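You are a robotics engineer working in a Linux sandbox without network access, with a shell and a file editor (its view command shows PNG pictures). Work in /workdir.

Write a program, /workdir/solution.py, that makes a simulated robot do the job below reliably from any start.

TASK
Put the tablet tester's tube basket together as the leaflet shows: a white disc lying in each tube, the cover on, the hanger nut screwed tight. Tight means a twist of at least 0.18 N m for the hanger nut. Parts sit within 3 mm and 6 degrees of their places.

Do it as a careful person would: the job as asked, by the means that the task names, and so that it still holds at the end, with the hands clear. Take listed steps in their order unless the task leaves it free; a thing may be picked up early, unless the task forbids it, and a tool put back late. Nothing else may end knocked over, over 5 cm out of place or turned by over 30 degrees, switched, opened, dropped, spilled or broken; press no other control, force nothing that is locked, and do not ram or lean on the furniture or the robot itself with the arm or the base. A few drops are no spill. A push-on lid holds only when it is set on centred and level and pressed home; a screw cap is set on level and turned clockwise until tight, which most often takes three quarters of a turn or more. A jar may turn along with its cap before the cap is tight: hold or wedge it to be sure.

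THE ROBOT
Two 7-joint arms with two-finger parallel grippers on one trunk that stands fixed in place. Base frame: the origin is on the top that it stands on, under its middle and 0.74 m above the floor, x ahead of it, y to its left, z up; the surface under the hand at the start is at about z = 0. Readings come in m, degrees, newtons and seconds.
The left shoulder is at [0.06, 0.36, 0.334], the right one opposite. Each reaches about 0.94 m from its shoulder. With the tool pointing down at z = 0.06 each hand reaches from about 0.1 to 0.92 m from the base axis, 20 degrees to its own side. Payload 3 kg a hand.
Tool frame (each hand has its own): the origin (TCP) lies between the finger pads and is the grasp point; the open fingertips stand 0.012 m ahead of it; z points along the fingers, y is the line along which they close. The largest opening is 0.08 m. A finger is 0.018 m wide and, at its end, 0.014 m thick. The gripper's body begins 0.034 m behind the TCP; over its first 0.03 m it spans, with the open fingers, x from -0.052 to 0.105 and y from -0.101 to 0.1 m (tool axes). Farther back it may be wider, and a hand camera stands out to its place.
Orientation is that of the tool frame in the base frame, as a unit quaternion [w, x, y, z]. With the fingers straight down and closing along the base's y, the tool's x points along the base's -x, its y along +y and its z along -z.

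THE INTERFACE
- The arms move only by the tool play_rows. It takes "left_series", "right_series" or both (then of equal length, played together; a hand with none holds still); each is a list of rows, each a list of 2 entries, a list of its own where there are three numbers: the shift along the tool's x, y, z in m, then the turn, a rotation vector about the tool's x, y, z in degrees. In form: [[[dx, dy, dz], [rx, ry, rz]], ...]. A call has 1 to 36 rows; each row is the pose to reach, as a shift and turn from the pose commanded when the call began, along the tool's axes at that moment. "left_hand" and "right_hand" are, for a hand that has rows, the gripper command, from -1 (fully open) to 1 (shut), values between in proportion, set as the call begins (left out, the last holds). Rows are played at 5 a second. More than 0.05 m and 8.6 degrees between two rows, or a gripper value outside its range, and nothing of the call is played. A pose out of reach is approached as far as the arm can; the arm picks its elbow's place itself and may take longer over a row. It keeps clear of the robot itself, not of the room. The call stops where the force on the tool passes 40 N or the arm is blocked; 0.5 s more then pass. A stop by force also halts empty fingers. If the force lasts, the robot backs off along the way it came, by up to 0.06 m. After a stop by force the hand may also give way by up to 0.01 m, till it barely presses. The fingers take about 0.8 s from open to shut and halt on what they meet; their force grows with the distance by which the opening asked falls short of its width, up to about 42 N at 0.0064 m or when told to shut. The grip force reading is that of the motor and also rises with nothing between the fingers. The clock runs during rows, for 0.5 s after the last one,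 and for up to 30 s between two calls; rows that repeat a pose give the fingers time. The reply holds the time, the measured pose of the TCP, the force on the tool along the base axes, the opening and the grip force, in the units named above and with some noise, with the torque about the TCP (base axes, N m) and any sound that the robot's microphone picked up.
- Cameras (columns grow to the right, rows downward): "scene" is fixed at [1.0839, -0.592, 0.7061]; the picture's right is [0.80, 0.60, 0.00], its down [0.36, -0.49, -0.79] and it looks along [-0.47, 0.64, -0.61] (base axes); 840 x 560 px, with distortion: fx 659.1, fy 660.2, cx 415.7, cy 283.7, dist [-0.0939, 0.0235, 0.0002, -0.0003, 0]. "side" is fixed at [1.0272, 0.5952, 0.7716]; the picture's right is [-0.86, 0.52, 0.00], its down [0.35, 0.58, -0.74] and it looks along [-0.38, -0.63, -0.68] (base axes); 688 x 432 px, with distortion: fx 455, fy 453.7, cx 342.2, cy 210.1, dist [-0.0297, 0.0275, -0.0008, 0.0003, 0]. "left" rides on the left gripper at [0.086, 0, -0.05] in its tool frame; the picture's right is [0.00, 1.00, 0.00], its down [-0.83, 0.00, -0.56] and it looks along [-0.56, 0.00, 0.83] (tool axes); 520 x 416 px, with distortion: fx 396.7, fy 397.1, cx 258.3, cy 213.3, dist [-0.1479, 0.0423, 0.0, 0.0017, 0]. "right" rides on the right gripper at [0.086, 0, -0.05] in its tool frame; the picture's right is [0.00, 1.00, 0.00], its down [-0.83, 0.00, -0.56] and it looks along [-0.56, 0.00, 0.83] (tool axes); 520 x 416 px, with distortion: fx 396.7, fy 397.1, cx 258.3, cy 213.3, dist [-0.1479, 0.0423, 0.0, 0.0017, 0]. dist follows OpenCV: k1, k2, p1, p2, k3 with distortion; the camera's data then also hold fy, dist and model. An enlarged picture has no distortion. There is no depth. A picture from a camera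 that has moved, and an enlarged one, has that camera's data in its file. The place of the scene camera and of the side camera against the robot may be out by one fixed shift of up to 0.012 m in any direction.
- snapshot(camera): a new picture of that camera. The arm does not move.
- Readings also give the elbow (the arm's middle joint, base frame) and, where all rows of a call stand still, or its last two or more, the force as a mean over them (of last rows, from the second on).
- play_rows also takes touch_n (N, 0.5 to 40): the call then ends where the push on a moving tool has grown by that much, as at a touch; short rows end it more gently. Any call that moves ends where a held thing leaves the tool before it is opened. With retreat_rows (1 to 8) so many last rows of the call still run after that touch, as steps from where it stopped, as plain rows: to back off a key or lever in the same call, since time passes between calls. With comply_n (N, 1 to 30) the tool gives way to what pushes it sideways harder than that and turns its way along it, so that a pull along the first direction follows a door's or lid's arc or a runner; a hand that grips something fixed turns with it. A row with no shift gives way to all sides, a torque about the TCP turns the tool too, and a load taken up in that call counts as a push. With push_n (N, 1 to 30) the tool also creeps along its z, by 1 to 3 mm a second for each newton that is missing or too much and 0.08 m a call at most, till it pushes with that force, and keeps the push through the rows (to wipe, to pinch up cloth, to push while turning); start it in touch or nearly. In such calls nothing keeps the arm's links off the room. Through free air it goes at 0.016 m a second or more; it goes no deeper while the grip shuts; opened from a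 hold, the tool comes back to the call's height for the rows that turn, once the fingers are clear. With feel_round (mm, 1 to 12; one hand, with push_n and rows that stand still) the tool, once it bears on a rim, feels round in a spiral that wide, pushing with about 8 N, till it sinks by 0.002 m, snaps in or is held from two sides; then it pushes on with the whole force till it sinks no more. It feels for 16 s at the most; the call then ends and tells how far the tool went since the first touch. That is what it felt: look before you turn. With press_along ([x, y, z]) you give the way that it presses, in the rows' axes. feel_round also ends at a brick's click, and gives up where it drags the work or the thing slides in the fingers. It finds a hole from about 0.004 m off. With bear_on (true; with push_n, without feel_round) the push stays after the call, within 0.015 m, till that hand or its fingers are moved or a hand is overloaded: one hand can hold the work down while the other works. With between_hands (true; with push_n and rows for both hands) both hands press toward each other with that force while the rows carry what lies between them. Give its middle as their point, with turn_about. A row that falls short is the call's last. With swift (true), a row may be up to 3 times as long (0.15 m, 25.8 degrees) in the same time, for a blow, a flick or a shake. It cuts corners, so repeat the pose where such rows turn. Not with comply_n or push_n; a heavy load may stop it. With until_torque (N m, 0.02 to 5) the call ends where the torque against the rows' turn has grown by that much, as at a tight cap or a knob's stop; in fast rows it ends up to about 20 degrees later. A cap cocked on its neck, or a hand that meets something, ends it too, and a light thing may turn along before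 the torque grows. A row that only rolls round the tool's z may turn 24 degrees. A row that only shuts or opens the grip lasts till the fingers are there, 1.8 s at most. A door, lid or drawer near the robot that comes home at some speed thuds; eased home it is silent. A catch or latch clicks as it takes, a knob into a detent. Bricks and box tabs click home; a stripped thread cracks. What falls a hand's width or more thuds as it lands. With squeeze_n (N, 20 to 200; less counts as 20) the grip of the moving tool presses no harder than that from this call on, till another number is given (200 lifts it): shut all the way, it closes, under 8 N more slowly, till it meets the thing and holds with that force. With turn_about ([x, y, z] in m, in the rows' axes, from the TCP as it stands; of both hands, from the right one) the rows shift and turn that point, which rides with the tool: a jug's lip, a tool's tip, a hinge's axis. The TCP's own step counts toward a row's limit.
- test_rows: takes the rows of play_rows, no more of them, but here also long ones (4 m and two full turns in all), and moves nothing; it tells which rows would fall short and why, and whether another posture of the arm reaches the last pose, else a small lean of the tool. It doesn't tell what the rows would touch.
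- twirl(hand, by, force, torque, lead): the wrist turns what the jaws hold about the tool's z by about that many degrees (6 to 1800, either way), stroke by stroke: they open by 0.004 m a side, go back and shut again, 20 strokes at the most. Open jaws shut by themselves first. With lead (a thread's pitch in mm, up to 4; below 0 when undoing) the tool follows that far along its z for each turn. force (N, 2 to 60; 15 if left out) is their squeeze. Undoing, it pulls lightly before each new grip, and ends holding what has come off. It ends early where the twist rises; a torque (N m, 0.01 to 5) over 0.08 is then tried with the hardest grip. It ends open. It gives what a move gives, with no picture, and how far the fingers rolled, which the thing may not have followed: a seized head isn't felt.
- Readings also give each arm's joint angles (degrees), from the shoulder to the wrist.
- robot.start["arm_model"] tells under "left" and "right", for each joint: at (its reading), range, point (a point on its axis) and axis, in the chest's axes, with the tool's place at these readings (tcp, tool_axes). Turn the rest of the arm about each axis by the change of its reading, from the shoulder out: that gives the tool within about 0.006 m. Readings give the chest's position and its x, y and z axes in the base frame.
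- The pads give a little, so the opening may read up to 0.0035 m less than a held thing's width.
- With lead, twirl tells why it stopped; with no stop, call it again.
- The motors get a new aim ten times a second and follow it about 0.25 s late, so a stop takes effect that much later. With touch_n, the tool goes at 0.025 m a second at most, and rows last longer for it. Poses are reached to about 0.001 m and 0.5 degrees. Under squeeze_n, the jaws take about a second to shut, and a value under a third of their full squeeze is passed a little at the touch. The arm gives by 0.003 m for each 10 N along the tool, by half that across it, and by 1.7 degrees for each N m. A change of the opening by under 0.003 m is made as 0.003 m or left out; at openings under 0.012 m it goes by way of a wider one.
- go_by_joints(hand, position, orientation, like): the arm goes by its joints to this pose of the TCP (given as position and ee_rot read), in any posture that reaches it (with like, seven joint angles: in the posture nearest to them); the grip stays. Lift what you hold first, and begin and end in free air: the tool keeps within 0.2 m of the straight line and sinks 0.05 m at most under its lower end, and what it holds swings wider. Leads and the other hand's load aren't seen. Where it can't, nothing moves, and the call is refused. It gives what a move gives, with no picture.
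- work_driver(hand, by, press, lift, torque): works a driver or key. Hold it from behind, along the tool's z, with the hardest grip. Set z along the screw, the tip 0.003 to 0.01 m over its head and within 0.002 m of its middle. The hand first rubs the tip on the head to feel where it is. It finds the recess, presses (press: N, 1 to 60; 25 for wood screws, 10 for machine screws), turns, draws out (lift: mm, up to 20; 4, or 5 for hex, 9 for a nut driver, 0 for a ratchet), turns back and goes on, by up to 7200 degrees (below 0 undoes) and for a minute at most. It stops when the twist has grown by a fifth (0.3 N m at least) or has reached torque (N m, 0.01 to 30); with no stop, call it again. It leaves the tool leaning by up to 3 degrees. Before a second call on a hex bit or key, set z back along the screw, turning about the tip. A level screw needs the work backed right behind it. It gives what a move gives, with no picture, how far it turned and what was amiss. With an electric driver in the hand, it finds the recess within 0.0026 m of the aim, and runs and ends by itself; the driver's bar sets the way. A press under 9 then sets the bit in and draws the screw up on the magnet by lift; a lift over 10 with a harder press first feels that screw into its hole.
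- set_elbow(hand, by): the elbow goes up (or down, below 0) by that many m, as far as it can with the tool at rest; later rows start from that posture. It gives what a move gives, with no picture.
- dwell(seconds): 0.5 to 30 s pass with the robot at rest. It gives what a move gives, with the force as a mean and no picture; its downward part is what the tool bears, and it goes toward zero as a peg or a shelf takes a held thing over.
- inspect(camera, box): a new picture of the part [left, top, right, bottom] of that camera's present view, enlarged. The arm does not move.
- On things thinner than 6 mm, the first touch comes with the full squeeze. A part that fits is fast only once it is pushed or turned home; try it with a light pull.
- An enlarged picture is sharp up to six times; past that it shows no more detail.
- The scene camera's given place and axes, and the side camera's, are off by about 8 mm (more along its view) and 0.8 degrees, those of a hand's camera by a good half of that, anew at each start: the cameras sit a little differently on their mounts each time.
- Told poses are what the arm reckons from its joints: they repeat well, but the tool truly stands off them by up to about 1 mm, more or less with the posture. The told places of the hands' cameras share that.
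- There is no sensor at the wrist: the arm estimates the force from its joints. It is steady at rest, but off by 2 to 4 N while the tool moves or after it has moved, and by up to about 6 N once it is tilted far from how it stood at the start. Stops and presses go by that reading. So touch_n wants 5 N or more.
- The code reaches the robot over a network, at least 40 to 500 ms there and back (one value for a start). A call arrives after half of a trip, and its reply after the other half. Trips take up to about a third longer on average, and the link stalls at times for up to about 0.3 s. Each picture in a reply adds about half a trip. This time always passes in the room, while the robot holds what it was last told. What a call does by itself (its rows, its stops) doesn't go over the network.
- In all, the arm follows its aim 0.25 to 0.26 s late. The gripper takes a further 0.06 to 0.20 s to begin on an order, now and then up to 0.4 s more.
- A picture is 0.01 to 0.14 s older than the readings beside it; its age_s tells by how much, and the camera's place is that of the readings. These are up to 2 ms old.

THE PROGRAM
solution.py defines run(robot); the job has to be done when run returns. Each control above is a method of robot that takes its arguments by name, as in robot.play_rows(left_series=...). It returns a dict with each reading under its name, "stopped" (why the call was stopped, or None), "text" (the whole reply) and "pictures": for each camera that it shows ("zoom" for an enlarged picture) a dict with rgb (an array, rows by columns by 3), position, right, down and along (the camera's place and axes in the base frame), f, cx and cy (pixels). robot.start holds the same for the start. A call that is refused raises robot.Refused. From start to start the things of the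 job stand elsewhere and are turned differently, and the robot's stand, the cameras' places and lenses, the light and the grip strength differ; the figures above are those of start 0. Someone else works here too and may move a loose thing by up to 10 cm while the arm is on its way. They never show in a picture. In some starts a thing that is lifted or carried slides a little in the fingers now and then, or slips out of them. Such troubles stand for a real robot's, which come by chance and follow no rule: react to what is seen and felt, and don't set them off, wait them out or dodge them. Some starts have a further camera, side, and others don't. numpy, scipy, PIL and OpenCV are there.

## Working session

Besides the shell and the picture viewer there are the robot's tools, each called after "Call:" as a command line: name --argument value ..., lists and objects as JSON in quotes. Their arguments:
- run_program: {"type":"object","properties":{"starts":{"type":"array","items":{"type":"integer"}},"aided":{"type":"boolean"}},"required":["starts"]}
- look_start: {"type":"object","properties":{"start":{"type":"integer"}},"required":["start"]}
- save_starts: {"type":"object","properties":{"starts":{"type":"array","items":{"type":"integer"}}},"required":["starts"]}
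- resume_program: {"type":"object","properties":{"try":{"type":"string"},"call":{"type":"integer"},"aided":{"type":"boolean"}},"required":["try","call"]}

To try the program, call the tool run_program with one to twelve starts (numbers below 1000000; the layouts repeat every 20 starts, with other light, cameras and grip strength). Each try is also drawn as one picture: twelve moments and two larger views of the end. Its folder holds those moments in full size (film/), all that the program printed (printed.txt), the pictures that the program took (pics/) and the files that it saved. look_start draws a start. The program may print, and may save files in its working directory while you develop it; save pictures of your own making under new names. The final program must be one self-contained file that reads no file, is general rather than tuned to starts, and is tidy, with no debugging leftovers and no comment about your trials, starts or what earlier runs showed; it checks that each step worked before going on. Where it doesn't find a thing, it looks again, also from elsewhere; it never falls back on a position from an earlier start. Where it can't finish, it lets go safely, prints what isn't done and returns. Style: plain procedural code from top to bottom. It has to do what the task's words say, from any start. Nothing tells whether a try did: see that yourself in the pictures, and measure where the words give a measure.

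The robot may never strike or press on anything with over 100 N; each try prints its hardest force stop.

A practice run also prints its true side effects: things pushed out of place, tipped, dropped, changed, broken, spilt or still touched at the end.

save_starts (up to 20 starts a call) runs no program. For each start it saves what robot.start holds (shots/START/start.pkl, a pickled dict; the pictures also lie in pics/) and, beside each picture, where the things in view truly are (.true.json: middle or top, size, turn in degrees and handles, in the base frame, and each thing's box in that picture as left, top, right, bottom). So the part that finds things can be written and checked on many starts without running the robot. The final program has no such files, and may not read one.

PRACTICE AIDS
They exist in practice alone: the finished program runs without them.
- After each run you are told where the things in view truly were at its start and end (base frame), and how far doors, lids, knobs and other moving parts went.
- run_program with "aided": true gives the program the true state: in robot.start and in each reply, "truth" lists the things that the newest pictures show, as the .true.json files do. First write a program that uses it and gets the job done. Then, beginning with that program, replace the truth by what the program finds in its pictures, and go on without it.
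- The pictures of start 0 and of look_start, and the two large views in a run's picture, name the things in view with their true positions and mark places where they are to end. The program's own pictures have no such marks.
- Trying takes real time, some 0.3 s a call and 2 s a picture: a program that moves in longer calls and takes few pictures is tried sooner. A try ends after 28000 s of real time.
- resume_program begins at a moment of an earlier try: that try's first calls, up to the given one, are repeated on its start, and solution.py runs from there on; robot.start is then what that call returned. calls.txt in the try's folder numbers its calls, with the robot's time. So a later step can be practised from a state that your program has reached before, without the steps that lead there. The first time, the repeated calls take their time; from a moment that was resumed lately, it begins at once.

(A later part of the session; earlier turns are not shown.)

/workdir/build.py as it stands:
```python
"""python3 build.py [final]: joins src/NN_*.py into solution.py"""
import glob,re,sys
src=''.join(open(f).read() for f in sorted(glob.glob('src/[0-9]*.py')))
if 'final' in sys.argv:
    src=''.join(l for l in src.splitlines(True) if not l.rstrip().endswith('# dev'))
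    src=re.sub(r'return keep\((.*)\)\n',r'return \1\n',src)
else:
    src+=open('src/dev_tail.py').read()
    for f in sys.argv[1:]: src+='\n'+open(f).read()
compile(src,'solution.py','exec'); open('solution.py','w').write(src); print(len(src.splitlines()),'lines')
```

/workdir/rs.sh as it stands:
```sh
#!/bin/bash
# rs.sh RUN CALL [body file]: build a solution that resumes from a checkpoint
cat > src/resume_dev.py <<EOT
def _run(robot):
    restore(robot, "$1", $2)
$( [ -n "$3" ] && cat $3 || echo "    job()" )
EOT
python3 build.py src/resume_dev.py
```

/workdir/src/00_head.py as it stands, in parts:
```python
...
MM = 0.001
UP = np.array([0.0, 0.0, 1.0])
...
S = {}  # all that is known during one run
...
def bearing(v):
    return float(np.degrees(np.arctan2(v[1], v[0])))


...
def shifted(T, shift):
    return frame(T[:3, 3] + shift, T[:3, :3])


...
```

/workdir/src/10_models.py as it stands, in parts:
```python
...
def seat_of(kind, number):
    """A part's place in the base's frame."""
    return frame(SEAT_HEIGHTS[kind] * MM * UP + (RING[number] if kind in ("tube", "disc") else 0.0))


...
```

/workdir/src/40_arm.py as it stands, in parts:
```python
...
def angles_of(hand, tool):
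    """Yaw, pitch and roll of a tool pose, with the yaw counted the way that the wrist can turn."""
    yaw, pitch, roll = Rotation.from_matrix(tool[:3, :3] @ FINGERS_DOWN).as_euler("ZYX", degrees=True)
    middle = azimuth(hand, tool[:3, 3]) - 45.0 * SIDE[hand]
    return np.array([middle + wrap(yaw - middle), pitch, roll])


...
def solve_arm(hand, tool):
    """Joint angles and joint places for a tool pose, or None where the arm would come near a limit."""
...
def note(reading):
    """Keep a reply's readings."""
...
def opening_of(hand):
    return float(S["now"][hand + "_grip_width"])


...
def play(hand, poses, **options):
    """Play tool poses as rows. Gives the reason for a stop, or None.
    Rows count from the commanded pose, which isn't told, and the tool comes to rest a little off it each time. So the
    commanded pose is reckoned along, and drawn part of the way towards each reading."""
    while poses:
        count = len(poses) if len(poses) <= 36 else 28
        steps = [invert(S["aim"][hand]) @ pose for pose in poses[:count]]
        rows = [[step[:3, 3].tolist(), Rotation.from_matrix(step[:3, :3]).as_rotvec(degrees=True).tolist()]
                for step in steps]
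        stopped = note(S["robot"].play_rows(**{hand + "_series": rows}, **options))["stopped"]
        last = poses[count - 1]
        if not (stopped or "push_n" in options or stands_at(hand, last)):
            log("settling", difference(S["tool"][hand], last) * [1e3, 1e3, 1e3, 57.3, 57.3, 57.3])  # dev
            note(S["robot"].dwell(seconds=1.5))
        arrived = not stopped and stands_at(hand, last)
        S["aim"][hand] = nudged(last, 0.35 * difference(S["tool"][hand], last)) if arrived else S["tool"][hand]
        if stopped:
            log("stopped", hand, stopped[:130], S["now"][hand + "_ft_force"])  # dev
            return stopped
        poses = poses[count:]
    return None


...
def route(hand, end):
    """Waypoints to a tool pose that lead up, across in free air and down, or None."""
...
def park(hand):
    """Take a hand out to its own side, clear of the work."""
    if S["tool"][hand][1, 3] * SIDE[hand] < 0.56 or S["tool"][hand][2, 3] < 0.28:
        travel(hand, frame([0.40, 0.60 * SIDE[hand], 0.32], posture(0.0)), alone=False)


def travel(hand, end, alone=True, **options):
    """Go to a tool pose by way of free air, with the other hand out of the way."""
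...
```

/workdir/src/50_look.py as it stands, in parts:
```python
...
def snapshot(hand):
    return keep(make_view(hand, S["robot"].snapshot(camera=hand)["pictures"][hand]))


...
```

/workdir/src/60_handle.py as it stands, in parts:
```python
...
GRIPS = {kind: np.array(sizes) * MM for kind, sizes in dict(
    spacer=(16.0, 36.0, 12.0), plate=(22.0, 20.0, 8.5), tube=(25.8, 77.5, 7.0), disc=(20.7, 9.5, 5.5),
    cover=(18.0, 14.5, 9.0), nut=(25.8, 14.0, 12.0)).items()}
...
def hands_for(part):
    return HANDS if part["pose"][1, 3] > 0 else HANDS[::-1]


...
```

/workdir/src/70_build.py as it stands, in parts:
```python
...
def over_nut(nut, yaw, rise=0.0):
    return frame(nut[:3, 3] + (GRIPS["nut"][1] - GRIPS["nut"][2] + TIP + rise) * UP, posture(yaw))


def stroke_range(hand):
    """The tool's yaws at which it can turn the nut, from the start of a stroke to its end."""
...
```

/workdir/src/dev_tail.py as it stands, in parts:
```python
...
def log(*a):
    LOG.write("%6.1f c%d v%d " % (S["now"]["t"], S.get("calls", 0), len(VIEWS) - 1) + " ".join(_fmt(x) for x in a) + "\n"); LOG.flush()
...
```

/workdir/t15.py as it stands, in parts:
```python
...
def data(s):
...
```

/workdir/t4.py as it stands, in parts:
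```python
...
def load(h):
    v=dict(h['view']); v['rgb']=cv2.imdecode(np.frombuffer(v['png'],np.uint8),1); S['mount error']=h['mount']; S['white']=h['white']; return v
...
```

```bash
cd /workdir && python3 build.py; grep -v "basket 0\|aim \|seat \|held nut" runs/031_start58/log.txt | cut -c1-210 | head -90
```

```text
2223 lines
1130.8 c634 v-1 CHECKPOINT 634 fitted 15
1142.7 c637 v0 TROUBLE the nut is not in the fingers
1142.7 c637 v0 CHECKPOINT 637 fitted 15
1189.2 c667 v12 find basket [[0.80 [587.73 20.59 9.14]]]
1197.2 c671 v14 basket again [0.75 0.72] [588.01 20.55 9.11] 20.03
1197.2 c671 v14 pegs 6
1197.2 c671 v14 found nut 0.91 [473.79 -259.29 25.93] 110.89 
1225.2 c676 v16 measure right nut 0.93 [473.69 -259.49 26.27] tilt 110.57 moved [0.07 0.20 0.37] 
1225.2 c676 v16 stand aside right nut 99 way None in hand [6.55 0.00 1.54] down [570.25 -213.14 25.62] [-20.00 -20.57 0.00]
1235.2 c678 v17 take right nut 0.97 shift [-0.07 0.31 -0.02] angles [-19.38 0.00 0.00] open 39.80
1239.4 c680 v17 gripped 25.30 22.70 in hand [6.69 0.02 1.62] [-0.94 -0.00 0.35]
1240.9 c682 v17    reply play_rows stopped in row 4 (right hand): the held thing left the tool; the commanded pose is now the measured one
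1242.6 c682 v17 stopped right stopped in row 4 (right hand): the held thing left the tool; the commanded pose is now the measured one [0.90 0.00 1.40]
1242.6 c682 v17 MISS [-90.75 -47.96 96.55 6.90 19.26 0.66] [-9.20 1.40 22.30 150.70 -1.20 27.90 33.40]
1242.6 c682 v17 TROUBLE the right arm was stopped on its way
1242.6 c682 v17 CHECKPOINT 682 fitted 15
1284.7 c712 v29 find basket [[0.75 [588.16 20.74 9.34]]]
1292.3 c716 v31 basket again [0.75 0.72] [588.08 20.43 8.97] 19.96
1292.3 c716 v31 pegs 6
1292.3 c716 v31 found nut 0.67 [477.21 -259.48 21.97] 90.33 
1320.3 c721 v33 measure right nut 0.89 [477.19 -258.90 23.61] tilt 95.89 moved [-0.07 0.51 0.96] 
1320.3 c721 v33 stand aside right nut 102 way [6.92 -32.89 0.00] in hand [5.43 0.00 13.92] down [470.08 -246.17 27.62] [80.00 -32.89 0.00]
1329.2 c723 v34 take right nut 0.92 shift [-1.03 -0.00 0.03] angles [-11.10 45.00 0.00] open 39.80
1335.0 c726 v34 gripped 24.80 24.20 in hand [5.52 0.07 13.90] [-0.78 -0.01 -0.63]
1345.5 c731 v35    reply play_rows stopped in row 4 (right hand): the force on the tool changed by as much as was asked; the commanded pose now lies on the row's line, as far along as the tool got
1347.7 c731 v35 stopped right stopped in row 4 (right hand): the force on the tool changed by as much as was asked; the commanded pose now lies on the row's lin [1.10 -2.00 2.20]
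1357.6 c737 v37 measure right nut 0.92 [471.00 -244.70 9.21] tilt 0.00 moved [-0.56 -3.24 0.21] 
1362.3 c739 v38 take right nut 0.94 shift [-0.13 0.01 -0.01] angles [15.00 0.00 -0.00] open 39.80
1367.1 c741 v38 gripped 25.30 23.40 in hand [-0.18 -0.01 14.37] [-0.00 0.00 -1.00]
1379.3 c749 v40    reply play_rows stopped in row 3 (right hand): the force on the tool changed by as much as was asked; the commanded pose now lies on the row's line, as far along as the tool got
1380.7 c749 v40 stopped right stopped in row 3 (right hand): the force on the tool changed by as much as was asked; the commanded pose now lies on the row's lin [1.00 -2.90 2.90]
1380.7 c749 v40 enter nut 0 rise 0.00 short 6.16 [1.00 -2.90 2.90]
1380.7 c750 v41 foot 6.60 0.10
1386.5 c752 v41 stroke False 122.23 [588.06 21.07 127.77] [588.50 22.00 126.97] [-1.80 -3.30 11.20] 0.09 24.80
1392.2 c757 v42 check nut 0 0.89 [0.34 -0.14 4.87 0.01 0.12 -0.00] 
1392.2 c757 v42 CHECKPOINT 757 fitted 16
1403.1 c759 v42 settling [0.82 -0.81 8.08 -0.60 -0.40 -0.02]
1405.3 c760 v42 MISS [0.82 -1.01 7.98 -0.68 -0.54 -0.02] [-100.70 -37.30 128.10 107.90 37.30 52.60 39.70]
1405.3 c760 v42 TROUBLE the left arm fell short on its way
1405.3 c760 v42 CHECKPOINT 760 fitted 16
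1412.4 c765 v42 settling [-0.60 -1.07 -5.25 0.72 0.44 0.02]
1447.5 c790 v54 find basket [[0.78 [588.54 19.42 9.07]]]
1462.2 c795 v56 basket again [0.71 0.68] [588.90 19.24 9.44] 21.34
1462.2 c795 v56 pegs 6
1514.7 c820 v68 pegs 6
1531.1 c825 v70 check nut 0 0.86 [0.28 0.09 4.86 -0.03 0.06 0.00] 
1538.7 c829 v71 nut on post 0.79 [588.77 19.25 112.47] rise 5.35 ring 62.88 base 21.12  [21.00]
1542.2 c831 v71    reply play_rows stopped in row 3 (left hand): the force on the tool changed by as much as was asked; the commanded pose now lies on the row's line, as far along as the tool got
1543.6 c831 v71 stopped left stopped in row 3 (left hand): the force on the tool changed by as much as was asked; the commanded pose now lies on the row's line [1.20 0.80 0.30]
1545.1 c832 v71 gripped 25.00 40.20 in hand [0.46 -0.00 10.68] [-0.01 0.00 -1.00]
1554.8 c833 v71 stroke False 215.97 [589.13 19.37 123.16] [589.00 18.90 122.36] [-5.30 2.90 19.70] 0.01 25.00
1559.3 c836 v71 settling [-0.90 0.10 -3.82 -0.04 0.03 0.05]
1568.2 c839 v72 nut on post 0.92 [589.65 18.79 111.98] rise 4.89 ring 20.96 base 21.04  [21.00]
1568.2 c839 v72 lag -6.06 False
1571.8 c841 v72    reply play_rows stopped in row 3 (left hand): the force on the tool changed by as much as was asked; the commanded pose now lies on the row's line, as far along as the tool got
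1573.2 c841 v72 stopped left stopped in row 3 (left hand): the force on the tool changed by as much as was asked; the commanded pose now lies on the row's line [-1.40 0.20 1.20]
1574.7 c842 v72 gripped 24.80 40.40 in hand [0.17 -0.01 10.38] [-0.00 0.00 -1.00]
1582.8 c843 v72 stroke False 215.75 [589.70 18.93 122.29] [590.20 18.60 121.76] [-4.60 3.90 19.20] -0.12 24.80
1587.3 c846 v72 settling [-0.20 -0.20 -3.62 0.06 -0.19 -0.46]
1596.0 c849 v73 nut on post 0.91 [590.46 18.54 111.60] rise 4.45 ring 165.35 base 20.65  [21.00]
1596.0 c849 v73 lag 0.14 False
1599.5 c851 v73    reply play_rows stopped in row 3 (left hand): the force on the tool changed by as much as was asked; the commanded pose now lies on the row's line, as far along as the tool got
1600.9 c851 v73 stopped left stopped in row 3 (left hand): the force on the tool changed by as much as was asked; the commanded pose now lies on the row's line [0.80 1.20 1.60]
1602.2 c852 v73 gripped 25.10 40.10 in hand [-0.45 -0.02 10.16] [0.00 0.00 -1.00]
1609.5 c853 v73 stroke False 215.89 [590.10 18.36 121.76] [591.20 18.40 121.06] [-4.00 4.40 20.30] -0.06 25.10
1613.9 c856 v73 settling [-0.50 0.90 -3.44 0.00 0.00 0.00]
1622.6 c859 v74 nut on post 0.93 [591.12 18.59 110.63] rise 3.64 ring 128.42 base 20.08  [20.00]
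1622.6 c859 v74 lag -1.05 False
1626.0 c861 v74    reply play_rows stopped in row 3 (left hand): the force on the tool changed by as much as was asked; the commanded pose now lies on the row's line, as far along as the tool got
1627.4 c861 v74 stopped left stopped in row 3 (left hand): the force on the tool changed by as much as was asked; the commanded pose now lies on the row's line [-0.30 0.10 1.00]
1628.9 c862 v74 gripped 25.40 39.80 in hand [-0.10 0.02 10.43] [-0.00 -0.00 -1.00]
1635.4 c863 v74 stroke False 215.74 [591.16 18.27 121.06] [591.90 18.00 120.46] [-5.80 4.20 20.60] 0.06 25.40
1640.2 c866 v74 settling [-0.43 -0.30 -3.27 -0.01 -0.20 -0.46]
1648.8 c869 v75 nut on post 0.93 [592.01 18.00 110.17] rise 3.23 ring 101.80 base 19.70  [20.00]
1648.8 c869 v75 lag 9.13 False
1652.4 c871 v75    reply play_rows stopped in row 3 (left hand): the force on the tool changed by as much as was asked; the commanded pose now lies on the row's line, as far along as the tool got
1653.8 c871 v75 stopped left stopped in row 3 (left hand): the force on the tool changed by as much as was asked; the commanded pose now lies on the row's line [-0.50 -0.20 1.40]
1655.1 c872 v75 gripped 25.40 39.90 in hand [-0.12 0.01 10.49] [-0.01 -0.00 -1.00]
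1661.6 c873 v75 stroke False 216.00 [591.74 18.07 120.66] [592.90 17.90 119.76] [-3.60 4.00 18.20] -0.15 25.40
1666.1 c876 v75 settling [-1.30 0.20 -3.51 -0.04 0.00 0.04]
1674.8 c879 v76 nut on post 0.91 [592.76 17.80 109.70] rise 2.67 ring 65.99 base 19.51  [20.00]
1674.8 c879 v76 lag 0.18 False
1678.4 c881 v76    reply play_rows stopped in row 3 (left hand): the force on the tool changed by as much as was asked; the commanded pose now lies on the row's line, as far along as the tool got
1679.8 c881 v76 stopped left stopped in row 3 (left hand): the force on the tool changed by as much as was asked; the commanded pose now lies on the row's line [-0.80 0.30 0.70]
1681.3 c882 v76 gripped 25.10 40.30 in hand [0.49 -0.02 10.35] [-0.01 0.00 -1.00]
1691.4 c883 v76 stroke False 216.00 [593.37 17.50 119.99] [593.40 17.30 119.26] [-4.70 3.40 19.90] -0.15 25.00
1695.8 c886 v76 settling [-0.68 0.00 -3.55 0.00 0.00 0.00]
1704.5 c889 v77 nut on post 0.90 [593.95 17.00 108.90] rise 1.90 ring 24.33 base 19.17  [19.00]
1704.5 c889 v77 lag -5.66 False
1707.9 c891 v77    reply play_rows stopped in row 3 (left hand): the force on the tool changed by as much as was asked; the commanded pose now lies on the row's line, as far along as the tool got
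```

```bash
cd /workdir && cat src/dev_tail.py | head -60; cat > src/b1.txt <<'EOF'
    hand = "left"; yaws = stroke_range(hand)
    nut = shifted(S["basket"] @ seat_of("nut", 0), 3 * MM * UP)
    log(S["now"]["left_joint angles"], S["aim"][hand][:3,3]*1e3, S["tool"][hand][:3,3]*1e3, angles_of(hand, S["tool"][hand]), yaws, S["now"]["left_grip_width"])
    park("right")
    log(S["now"]["left_joint angles"], S["tool"][hand][:3,3]*1e3)
    ways = route(hand, over_nut(nut, yaws[0], 0.04))
    log([(w[:3,3]*1e3, angles_of(hand,w)) for w in ways])
    try:
        travel(hand, over_nut(nut, yaws[0], 0.04), **{hand + "_hand": 1.0 - (GRIPS["nut"][0] + 14 * MM) / 0.04})
    except Trouble as t:
        log(t)
    log(S["now"]["text"])
    snapshot("left")
EOF
./rs.sh 031_start58 757 src/b1.txt
```

```text
# ---- development aids
import pickle, traceback, time
LOG = open("log.txt", "w")
VIEWS = []
def _fmt(a):
    if isinstance(a, (float, np.floating)): return "%.2f" % a
    if isinstance(a, (np.ndarray, list, tuple)): return "[" + " ".join(_fmt(x) for x in a) + "]"
    return str(a)
def log(*a):
    LOG.write("%6.1f c%d v%d " % (S["now"]["t"], S.get("calls", 0), len(VIEWS) - 1) + " ".join(_fmt(x) for x in a) + "\n"); LOG.flush()
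CHECKPOINTS = {}
def checkpoint():
    CHECKPOINTS[S.get("calls", 0)] = pickle.dumps({k: v for k, v in S.items() if k not in ("robot", "dev found", "survey", "whole view", "now")} | {"now": {k: v for k, v in S["now"].items() if k != "pictures"}})
    log("CHECKPOINT", S.get("calls", 0), "fitted", len(S["fitted"]))
def restore(robot, run, call):
    d = pickle.load(open("/workdir/runs/%s/data.pkl" % run, "rb"))
    S.clear(); S.update(pickle.loads(d["checkpoints"][call])); S["robot"] = robot; S["whole view"] = d["state"]["whole view"]
def keep(view):
    d = {k: v for k, v in view.items() if k != "rgb"}
    d["png"] = cv2.imencode(".png", view["rgb"])[1].tobytes(); d["truth"] = S.get("dev truth"); d["read"] = {k: v for k, v in S["now"].items() if k.startswith(view["hand"])}; d["t"] = S["now"]["t"]; d["fits"] = []; d["call"] = S.get("calls", 0)
    view["number"] = len(VIEWS); VIEWS.append(d)
    return view
def against(kind, pose):
    """offset of the nearest true part from an estimate, mm"""
    T = [t for t in (S.get("dev truth") or []) if t["name"].endswith(kind)]
    if not T: return ""
    m = carry(pose, [0, 0, MODELS[kind]["height"] / 2]); t = min(T, key=lambda t: norm(m - t["centre"]))
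    return "true-est " + _fmt((t["centre"] - m) * 1e3) + " true tilt %s" % t["tilt"]
_fit = fit
def fit(model, pose, views, reach, prior, screens=(), finest=0.35 * MM):
    out = _fit(model, pose, views, reach, prior, screens, finest)
    name = next((k for k, m in MODELS.items() if m is model), model)
    if "layers" not in views[0]:
        for v in views:
            if "number" in v: VIEWS[v["number"]]["fits"].append(dict(model=name, start=pose, pose=out[0], support=out[1], reach=reach, prior=prior, screens=list(screens), finest=finest, views=[w["number"] for w in views]))
    return out
class _Counting:
    def __init__(self, robot): self._r = robot; self.start = robot.start; self.Refused = robot.Refused
    def __getattr__(self, name):
        f = getattr(self._r, name)
        def call(**k):
            r = f(**k); S["calls"] = S.get("calls", 0) + 1
            if r.get("truth") is not None: S["dev truth"] = r["truth"]
            if name not in ("snapshot", "inspect"):
                extra = [l for l in r["text"].split("\n") if not l.startswith(("t:", "stops so far", "left_", "right_", "chest", "left joints allow", "right joints allow"))]
                if extra: log("   reply", name, " / ".join(extra)[:600])
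            return r
        return call
_run = run
def run(robot):
    t0 = time.process_time()
    try: _run(_Counting(robot))
    except Exception: print(traceback.format_exc()[-250:]); log(traceback.format_exc())
    finally:
        log("cpu", time.process_time() - t0)
        pickle.dump(dict(views=VIEWS, checkpoints=CHECKPOINTS, truth=robot.start.get("truth"), state={k: v for k, v in S.items() if k not in ("robot", "now", "dev found", "survey")}), open("data.pkl", "wb"))
2239 lines
```

Call:
resume_program --try "031_start58" --call 757

```text
start 58: the program ran to its end; ended at 1401 s after 1 calls; force stops 2, the hardest at 61 N; side effects: none; picture: runs/032_start58/film.png
truly, at the start (base frame, m): basket base middle [0.589, 0.021, 0.063], turned 22.0 degrees; basket spacer middle [0.646, -0.066, 0.027], turned 89.0 degrees; basket guide plate middle [0.689, 0.192, 0.019], turned 160.0 degrees; basket tube middle [0.68, -0.408, 0.039], turned -76.0 degrees; basket disc middle [0.699, 0.339, 0.014], turned -89.0 degrees; basket tube middle [0.485, -0.143, 0.048], turned 82.0 degrees; basket disc middle [0.511, 0.307, 0.014], turned -96.0 degrees; basket tube middle [0.435, -0.156, 0.048], turned -63.0 degrees; basket disc middle [0.461, -0.004, 0.014], turned -123.0 degrees; basket tube middle [0.553, -0.304, 0.048], turned 119.0 degrees; basket disc middle [0.438, 0.312, 0.01], turned 40.0 degrees; basket tube middle [0.678, -0.12, 0.048], turned -78.0 degrees; basket disc middle [0.716, 0.071, 0.014], turned -129.0 degrees; basket tube middle [0.446, -0.08, 0.048], turned -16.0 degrees; basket disc middle [0.718, 0.28, 0.014], turned -12.0 degrees; basket cover middle [0.465, 0.189, 0.016], turned 97.0 degrees
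truly, at the end (base frame, m): basket base middle [0.588, 0.021, 0.063], turned 20.0 degrees; basket guide plate middle [0.588, 0.021, 0.068], turned 140.0 degrees; basket tube middle [0.583, -0.009, 0.054], turned -40.0 degrees; basket tube middle [0.559, 0.01, 0.054], turned 74.0 degrees; basket disc middle [0.559, 0.01, 0.02], turned -126.0 degrees; basket tube middle [0.612, 0.001, 0.054], turned 129.0 degrees; basket tube middle [0.617, 0.032, 0.054], turned 110.0 degrees; basket disc middle [0.612, 0.001, 0.02], turned -7.0 degrees; basket tube middle [0.564, 0.041, 0.054], turned -124.0 degrees; basket disc middle [0.564, 0.041, 0.02], turned -6.0 degrees; basket cover middle [0.588, 0.021, 0.1], turned 83.0 degrees; hanger nut middle [0.586, -0.202, 0.02], turned 173.0 degrees
^^^^^^^^^^^^^^^^^^^^^^^^^^^^^^^^^^^^^^^^^^^^^^^^^^^^^^^^^^^
  File "solution.py", line 994, in move
    raise Trouble(f"the {hand} arm {'was stopped' if stopped else 'fell short'} on its way")
<run_path>.Trouble: the right arm was stopped on its way
```

```bash
cd /workdir && python3 build.py; head -3 runs/031_start58/calls.txt; sed -n '632,637p;755,760p' runs/031_start58/calls.txt; wc -l runs/031_start58/calls.txt; cut -c1-300 runs/032_start58/log.txt | head -12; cat runs/032_start58/calls.txt | tail -5
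```

```text
2223 lines
1 3.2 s play_rows
2 6.0 s play_rows
3 6.1 s snapshot
632 1125.3 s play_rows
633 1126.9 s play_rows
634 1130.8 s play_rows
635 1137.4 s play_rows
636 1142.7 s play_rows
637 1142.9 s inspect
755 1391.1 s play_rows
756 1392.2 s play_rows
757 1392.4 s inspect
758 1398.0 s play_rows
759 1403.1 s play_rows
760 1405.3 s dwell
946 runs/031_start58/calls.txt
1392.2 c757 v-1 [-61.10 -24.50 24.30 143.50 11.50 59.50 -44.60] [399.62 600.07 320.41] [399.00 599.90 321.26] [-0.11 -0.11 0.00] [30.28 18.28 6.28 -5.72 -17.72 -29.72 -41.72 -53.72 -65.72 -77.72 -89.72 -101.72 -113.72 -125.72 -137.72 -149.72 -161.72 -173.72 -185.72] 0.08
1392.2 c758 v-1    reply play_rows hardest press of base, trunk or arm so far: 46 N / stopped in row 19 (right hand): the force on the tool passed its limit at 61 N (the readings are from after the stop); the commanded pose is now the measured one
1400.7 c758 v-1 stopped right stopped in row 19 (right hand): the force on the tool passed its limit at 61 N (the readings are from after the stop); the command [1.50 0.20 1.20]
1400.7 c758 v-1 MISS [-43.70 -43.20 23.77 -3.28 -5.75 -41.51] [19.40 -50.20 -53.60 143.80 -44.10 70.80 32.80]
1400.7 c758 v-1 Traceback (most recent call last):
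  File "solution.py", line 2219, in run
    try: _run(_Counting(robot))
         ~~~~^^^^^^^^^^^^^^^^^^
  File "solution.py", line 2230, in _run
    park("right")
    ~~~~^^^^^^^^^
  File "solution.py", line 1040, in park
754 1392.9 s play_rows
755 1394.5 s play_rows
756 1395.6 s play_rows
757 1395.8 s inspect
758 1400.7 s play_rows
```

```bash
cd /workdir && cat > t17.py <<'EOF'
from dv import *
np.set_printoptions(precision=1,suppress=True)
for run,c in (('031_start58',757),('030_start41',571)):
    d=pickle.load(open(f'runs/{run}/data.pkl','rb'))
    S.clear(); S.update(pickle.loads(d['checkpoints'][c]))
    hand = max(hands_for(dict(pose=S["basket"])), key=lambda hand: len(stroke_range(hand))); yaws=stroke_range(hand)
    nut = shifted(S["basket"] @ seat_of("nut", 0), 3 * MM * UP)
    print(run,hand,yaws[0],S['now'][hand+'_joint angles'],opening_of(hand), S['aim'][hand][:3,3]*1e3, S['tool'][hand][:3,3]*1e3)
    for w in route(hand, over_nut(nut, yaws[0], 0.04)): print('  ',w[:3,3]*1e3,angles_of(hand,w), solve_arm(hand,w)[0])
    print(S['leaflet'][:3,3],bearing(S['leaflet'][:3,0]))
    js=[(v['call'],v['hand'],v['read'][v['hand']+'_joint angles']) for v in d['views'] if v['hand']=='left']
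    for j in js[:3]+js[-2:]: print(j)
EOF
python3 t17.py; python3 -c "
import pickle
d=pickle.load(open('/workdir/shots/0/start.pkl','rb')); print(d['arm_model']['left']['range'], d['arm_model']['right']['range'])"; grep -h "joints allow" -r runs/031_start58/*.txt | head -2
```

```text
031_start58 left 30.28457227052985 [-61.1, -24.5, 24.3, 143.5, 11.5, 59.5, -44.6] 0.0798 [399.6 600.1 320.4] [399.  599.9 321.3]
   [588.1  20.9 164. ] [30.3  0.   0. ] [ 32.7  25.4   0.  109.7   0.   44.9  63. ]
[0.3 0.1 0. ] 7.0
(657, 'left', [-10.1, 7.2, 28.3, 109.2, 7.0, 96.6, 17.9])
(659, 'left', [-18.2, 2.6, 19.4, 113.9, 0.1, 97.8, 1.5])
(661, 'left', [-25.5, 6.0, 10.7, 109.6, -9.2, 97.8, -13.0])
(927, 'left', [-88.4, -65.3, 103.5, 101.6, 67.5, 72.9, 26.3])
(937, 'left', [-89.2, -64.8, 104.3, 101.0, 66.8, 72.2, 26.8])
030_start41 left 25.074592606606217 [-5.7, -25.1, -27.7, 143.4, -13.5, 60.1, -24.3] 0.0259 [399.6 599.8 320.3] [398.9 599.2 321. ]
   [505.   13.3 164.2] [25.1  0.   0. ] [ 38.   16.3   0.  124.2   0.   39.5  63. ]
[0.3 0.1 0. ] -3.5
(16, 'left', [13.3, 11.6, 16.5, 103.1, 13.1, 95.3, 28.0])
(18, 'left', [4.7, 1.6, 9.1, 115.1, 7.4, 96.6, 12.5])
(20, 'left', [-3.7, -0.9, 0.5, 118.0, -1.9, 96.9, -2.9])
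(735, 'left', [9.1, 20.5, 29.2, 122.0, -14.9, 40.8, 73.1])
(744, 'left', [10.1, 20.7, 28.2, 121.5, -14.5, 41.1, 72.8])
[[-164.0, 164.0], [-99.0, 99.0], [-164.0, 164.0], [6.0, 174.0], [-164.0, 164.0], [-33.0, 179.0], [-209.0, 119.0]] [[-164.0, 164.0], [-99.0, 99.0], [-164.0, 164.0], [6.0, 174.0], [-164.0, 164.0], [-33.0, 179.0], [-209.0, 119.0]]
```

```bash
cd /workdir && cat > t17.py <<'EOF'
import pickle,glob,numpy as np
np.set_printoptions(precision=2,suppress=True)
for run in sorted(glob.glob('runs/03[01]_start*')+glob.glob('runs/02[67]_start*')):
    d=pickle.load(open(run+'/data.pkl','rb'))
    out=[]
    for h in ('left','right'):
        R=[v['read'] for v in d['views'] if v['hand']==h]
        if not R: continue
        J=np.array([r[h+'_joint angles'] for r in R]); E=np.array([r[h+'_elbow'] for r in R])
        k=np.abs(J[:,2]).argmax()
        out.append('%s minz %.2f max|j3| %.0f (j1 %.0f j2 %.0f) el %s'%(h[0],E[:,2].min(),abs(J[k,2]),J[k,0],J[k,1],E[k]))
    print(run[5:],' | '.join(out))
EOF
python3 t17.py
```

```text
026_start45 r minz 0.54 max|j3| 38 (j1 -1 j2 35) el [ 0.3  -0.31  0.56]
027_start45 r minz 0.53 max|j3| 40 (j1 -2 j2 39) el [ 0.31 -0.31  0.54]
030_start41 l minz 0.49 max|j3| 34 (j1 6 j2 0) el [0.12 0.31 0.65] | r minz 0.50 max|j3| 52 (j1 40 j2 9) el [ 0.18 -0.35  0.64]
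030_start46 l minz 0.43 max|j3| 34 (j1 -0 j2 26) el [0.26 0.32 0.59] | r minz 0.42 max|j3| 136 (j1 -135 j2 -39) el [ 0.27 -0.23  0.54]
030_start50 l minz 0.42 max|j3| 36 (j1 -13 j2 -4) el [0.11 0.32 0.65] | r minz 0.45 max|j3| 142 (j1 -120 j2 -37) el [ 0.22 -0.17  0.55]
030_start53 l minz 0.42 max|j3| 68 (j1 -27 j2 13) el [0.19 0.34 0.63] | r minz 0.49 max|j3| 42 (j1 14 j2 49) el [ 0.32 -0.24  0.49]
030_start54 l minz 0.39 max|j3| 46 (j1 1 j2 30) el [0.27 0.3  0.58] | r minz 0.44 max|j3| 70 (j1 -30 j2 37) el [ 0.28 -0.4   0.57]
030_start55 l minz 0.39 max|j3| 52 (j1 7 j2 44) el [0.31 0.26 0.53] | r minz 0.33 max|j3| 72 (j1 -23 j2 -1) el [ 0.11 -0.3   0.65]
030_start56 l minz 0.41 max|j3| 34 (j1 4 j2 17) el [0.22 0.3  0.61] | r minz 0.43 max|j3| 143 (j1 -113 j2 -37) el [ 0.2  -0.15  0.55]
030_start57 l minz 0.47 max|j3| 48 (j1 4 j2 44) el [0.32 0.28 0.52] | r minz 0.39 max|j3| 145 (j1 -117 j2 -22) el [ 0.18 -0.22  0.6 ]
030_start58 l minz 0.45 max|j3| 129 (j1 -103 j2 -20) el [0.16 0.22 0.61] | r minz 0.41 max|j3| 40 (j1 4 j2 40) el [ 0.31 -0.29  0.54]
030_start59 l minz 0.41 max|j3| 51 (j1 -17 j2 17) el [0.21 0.34 0.62] | r minz 0.39 max|j3| 53 (j1 -16 j2 34) el [ 0.29 -0.36  0.57]
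031_start58 l minz 0.45 max|j3| 139 (j1 -112 j2 -17) el [0.17 0.24 0.62] | r minz 0.52 max|j3| 32 (j1 7 j2 35) el [ 0.29 -0.29  0.55]
```

```bash
cd /workdir && python3 - <<'EOF'
def sub(f,a,b):
    s=open(f).read(); assert s.count(a)==1,(f,a,s.count(a)); open(f,'w').write(s.replace(a,b))
sub('src/40_arm.py','''            note(S["robot"].dwell(seconds=1.5))
''','''            stopped = note(S["robot"].play_rows(**{hand + "_series": [[[0, 0, 0], [0, 0, 0]]] * 5}))["stopped"]
''')
sub('src/40_arm.py','''    commanded pose is reckoned along, and drawn part of the way towards each reading."""''','''    commanded pose is reckoned along, and drawn part of the way towards each reading. An arm that lags is given time."""''')
EOF
python3 build.py; grep -v "basket 0\|aim \|seat \|held nut\|reply\|stopped\|gripped\|settling" runs/031_start58/log.txt | cut -c1-210 | tail -16
```

```text
2223 lines
1717.1 c893 v77 stroke False 215.98 [594.16 17.04 119.29] [594.60 16.80 118.76] [-4.80 3.30 18.90] -0.12 24.80
1730.3 c899 v78 nut on post 0.93 [595.47 17.71 108.09] rise 1.12 ring 167.14 base 18.86  [19.00]
1730.3 c899 v78 lag -1.21 False
1744.3 c903 v78 stroke False 215.97 [595.40 16.91 118.49] [595.40 17.10 117.96] [-7.90 4.60 19.90] -0.12 25.00
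1757.5 c909 v79 nut on post 0.92 [596.51 17.30 107.26] rise 0.48 ring 130.97 base 17.53  [18.00]
1757.5 c909 v79 lag -0.09 False
1771.2 c913 v79 stroke False 216.00 [596.10 16.67 118.19] [598.00 16.90 117.56] [-8.30 4.00 19.50] -0.10 25.30
1784.4 c919 v80 nut on post 0.92 [597.72 16.94 106.88] rise 0.01 ring 106.02 base 16.98  [17.00]
1784.4 c919 v80 lag 11.06 False
1798.2 c923 v80 stroke True 184.47 [597.66 16.87 117.36] [600.90 15.40 117.26] [-1.20 0.10 0.70] 0.02 24.80
1806.7 c927 v81 nut on post 0.95 [601.81 15.97 106.39] rise -0.25 ring 120.70 base 2.30  [3.00]
1806.7 c927 v81 lag 19.16 False
1816.2 c931 v81 stroke False 71.06 [601.80 16.00 117.19] [605.00 16.20 117.06] [-0.60 2.50 25.50] 0.24 25.60
1825.8 c937 v82 nut on post 0.93 [605.07 16.13 106.58] rise -0.15 ring 127.80 base -12.30  [-12.00]
1825.8 c937 v82 lag 78.77 True
1842.1 c946 v82 cpu 90.02
```

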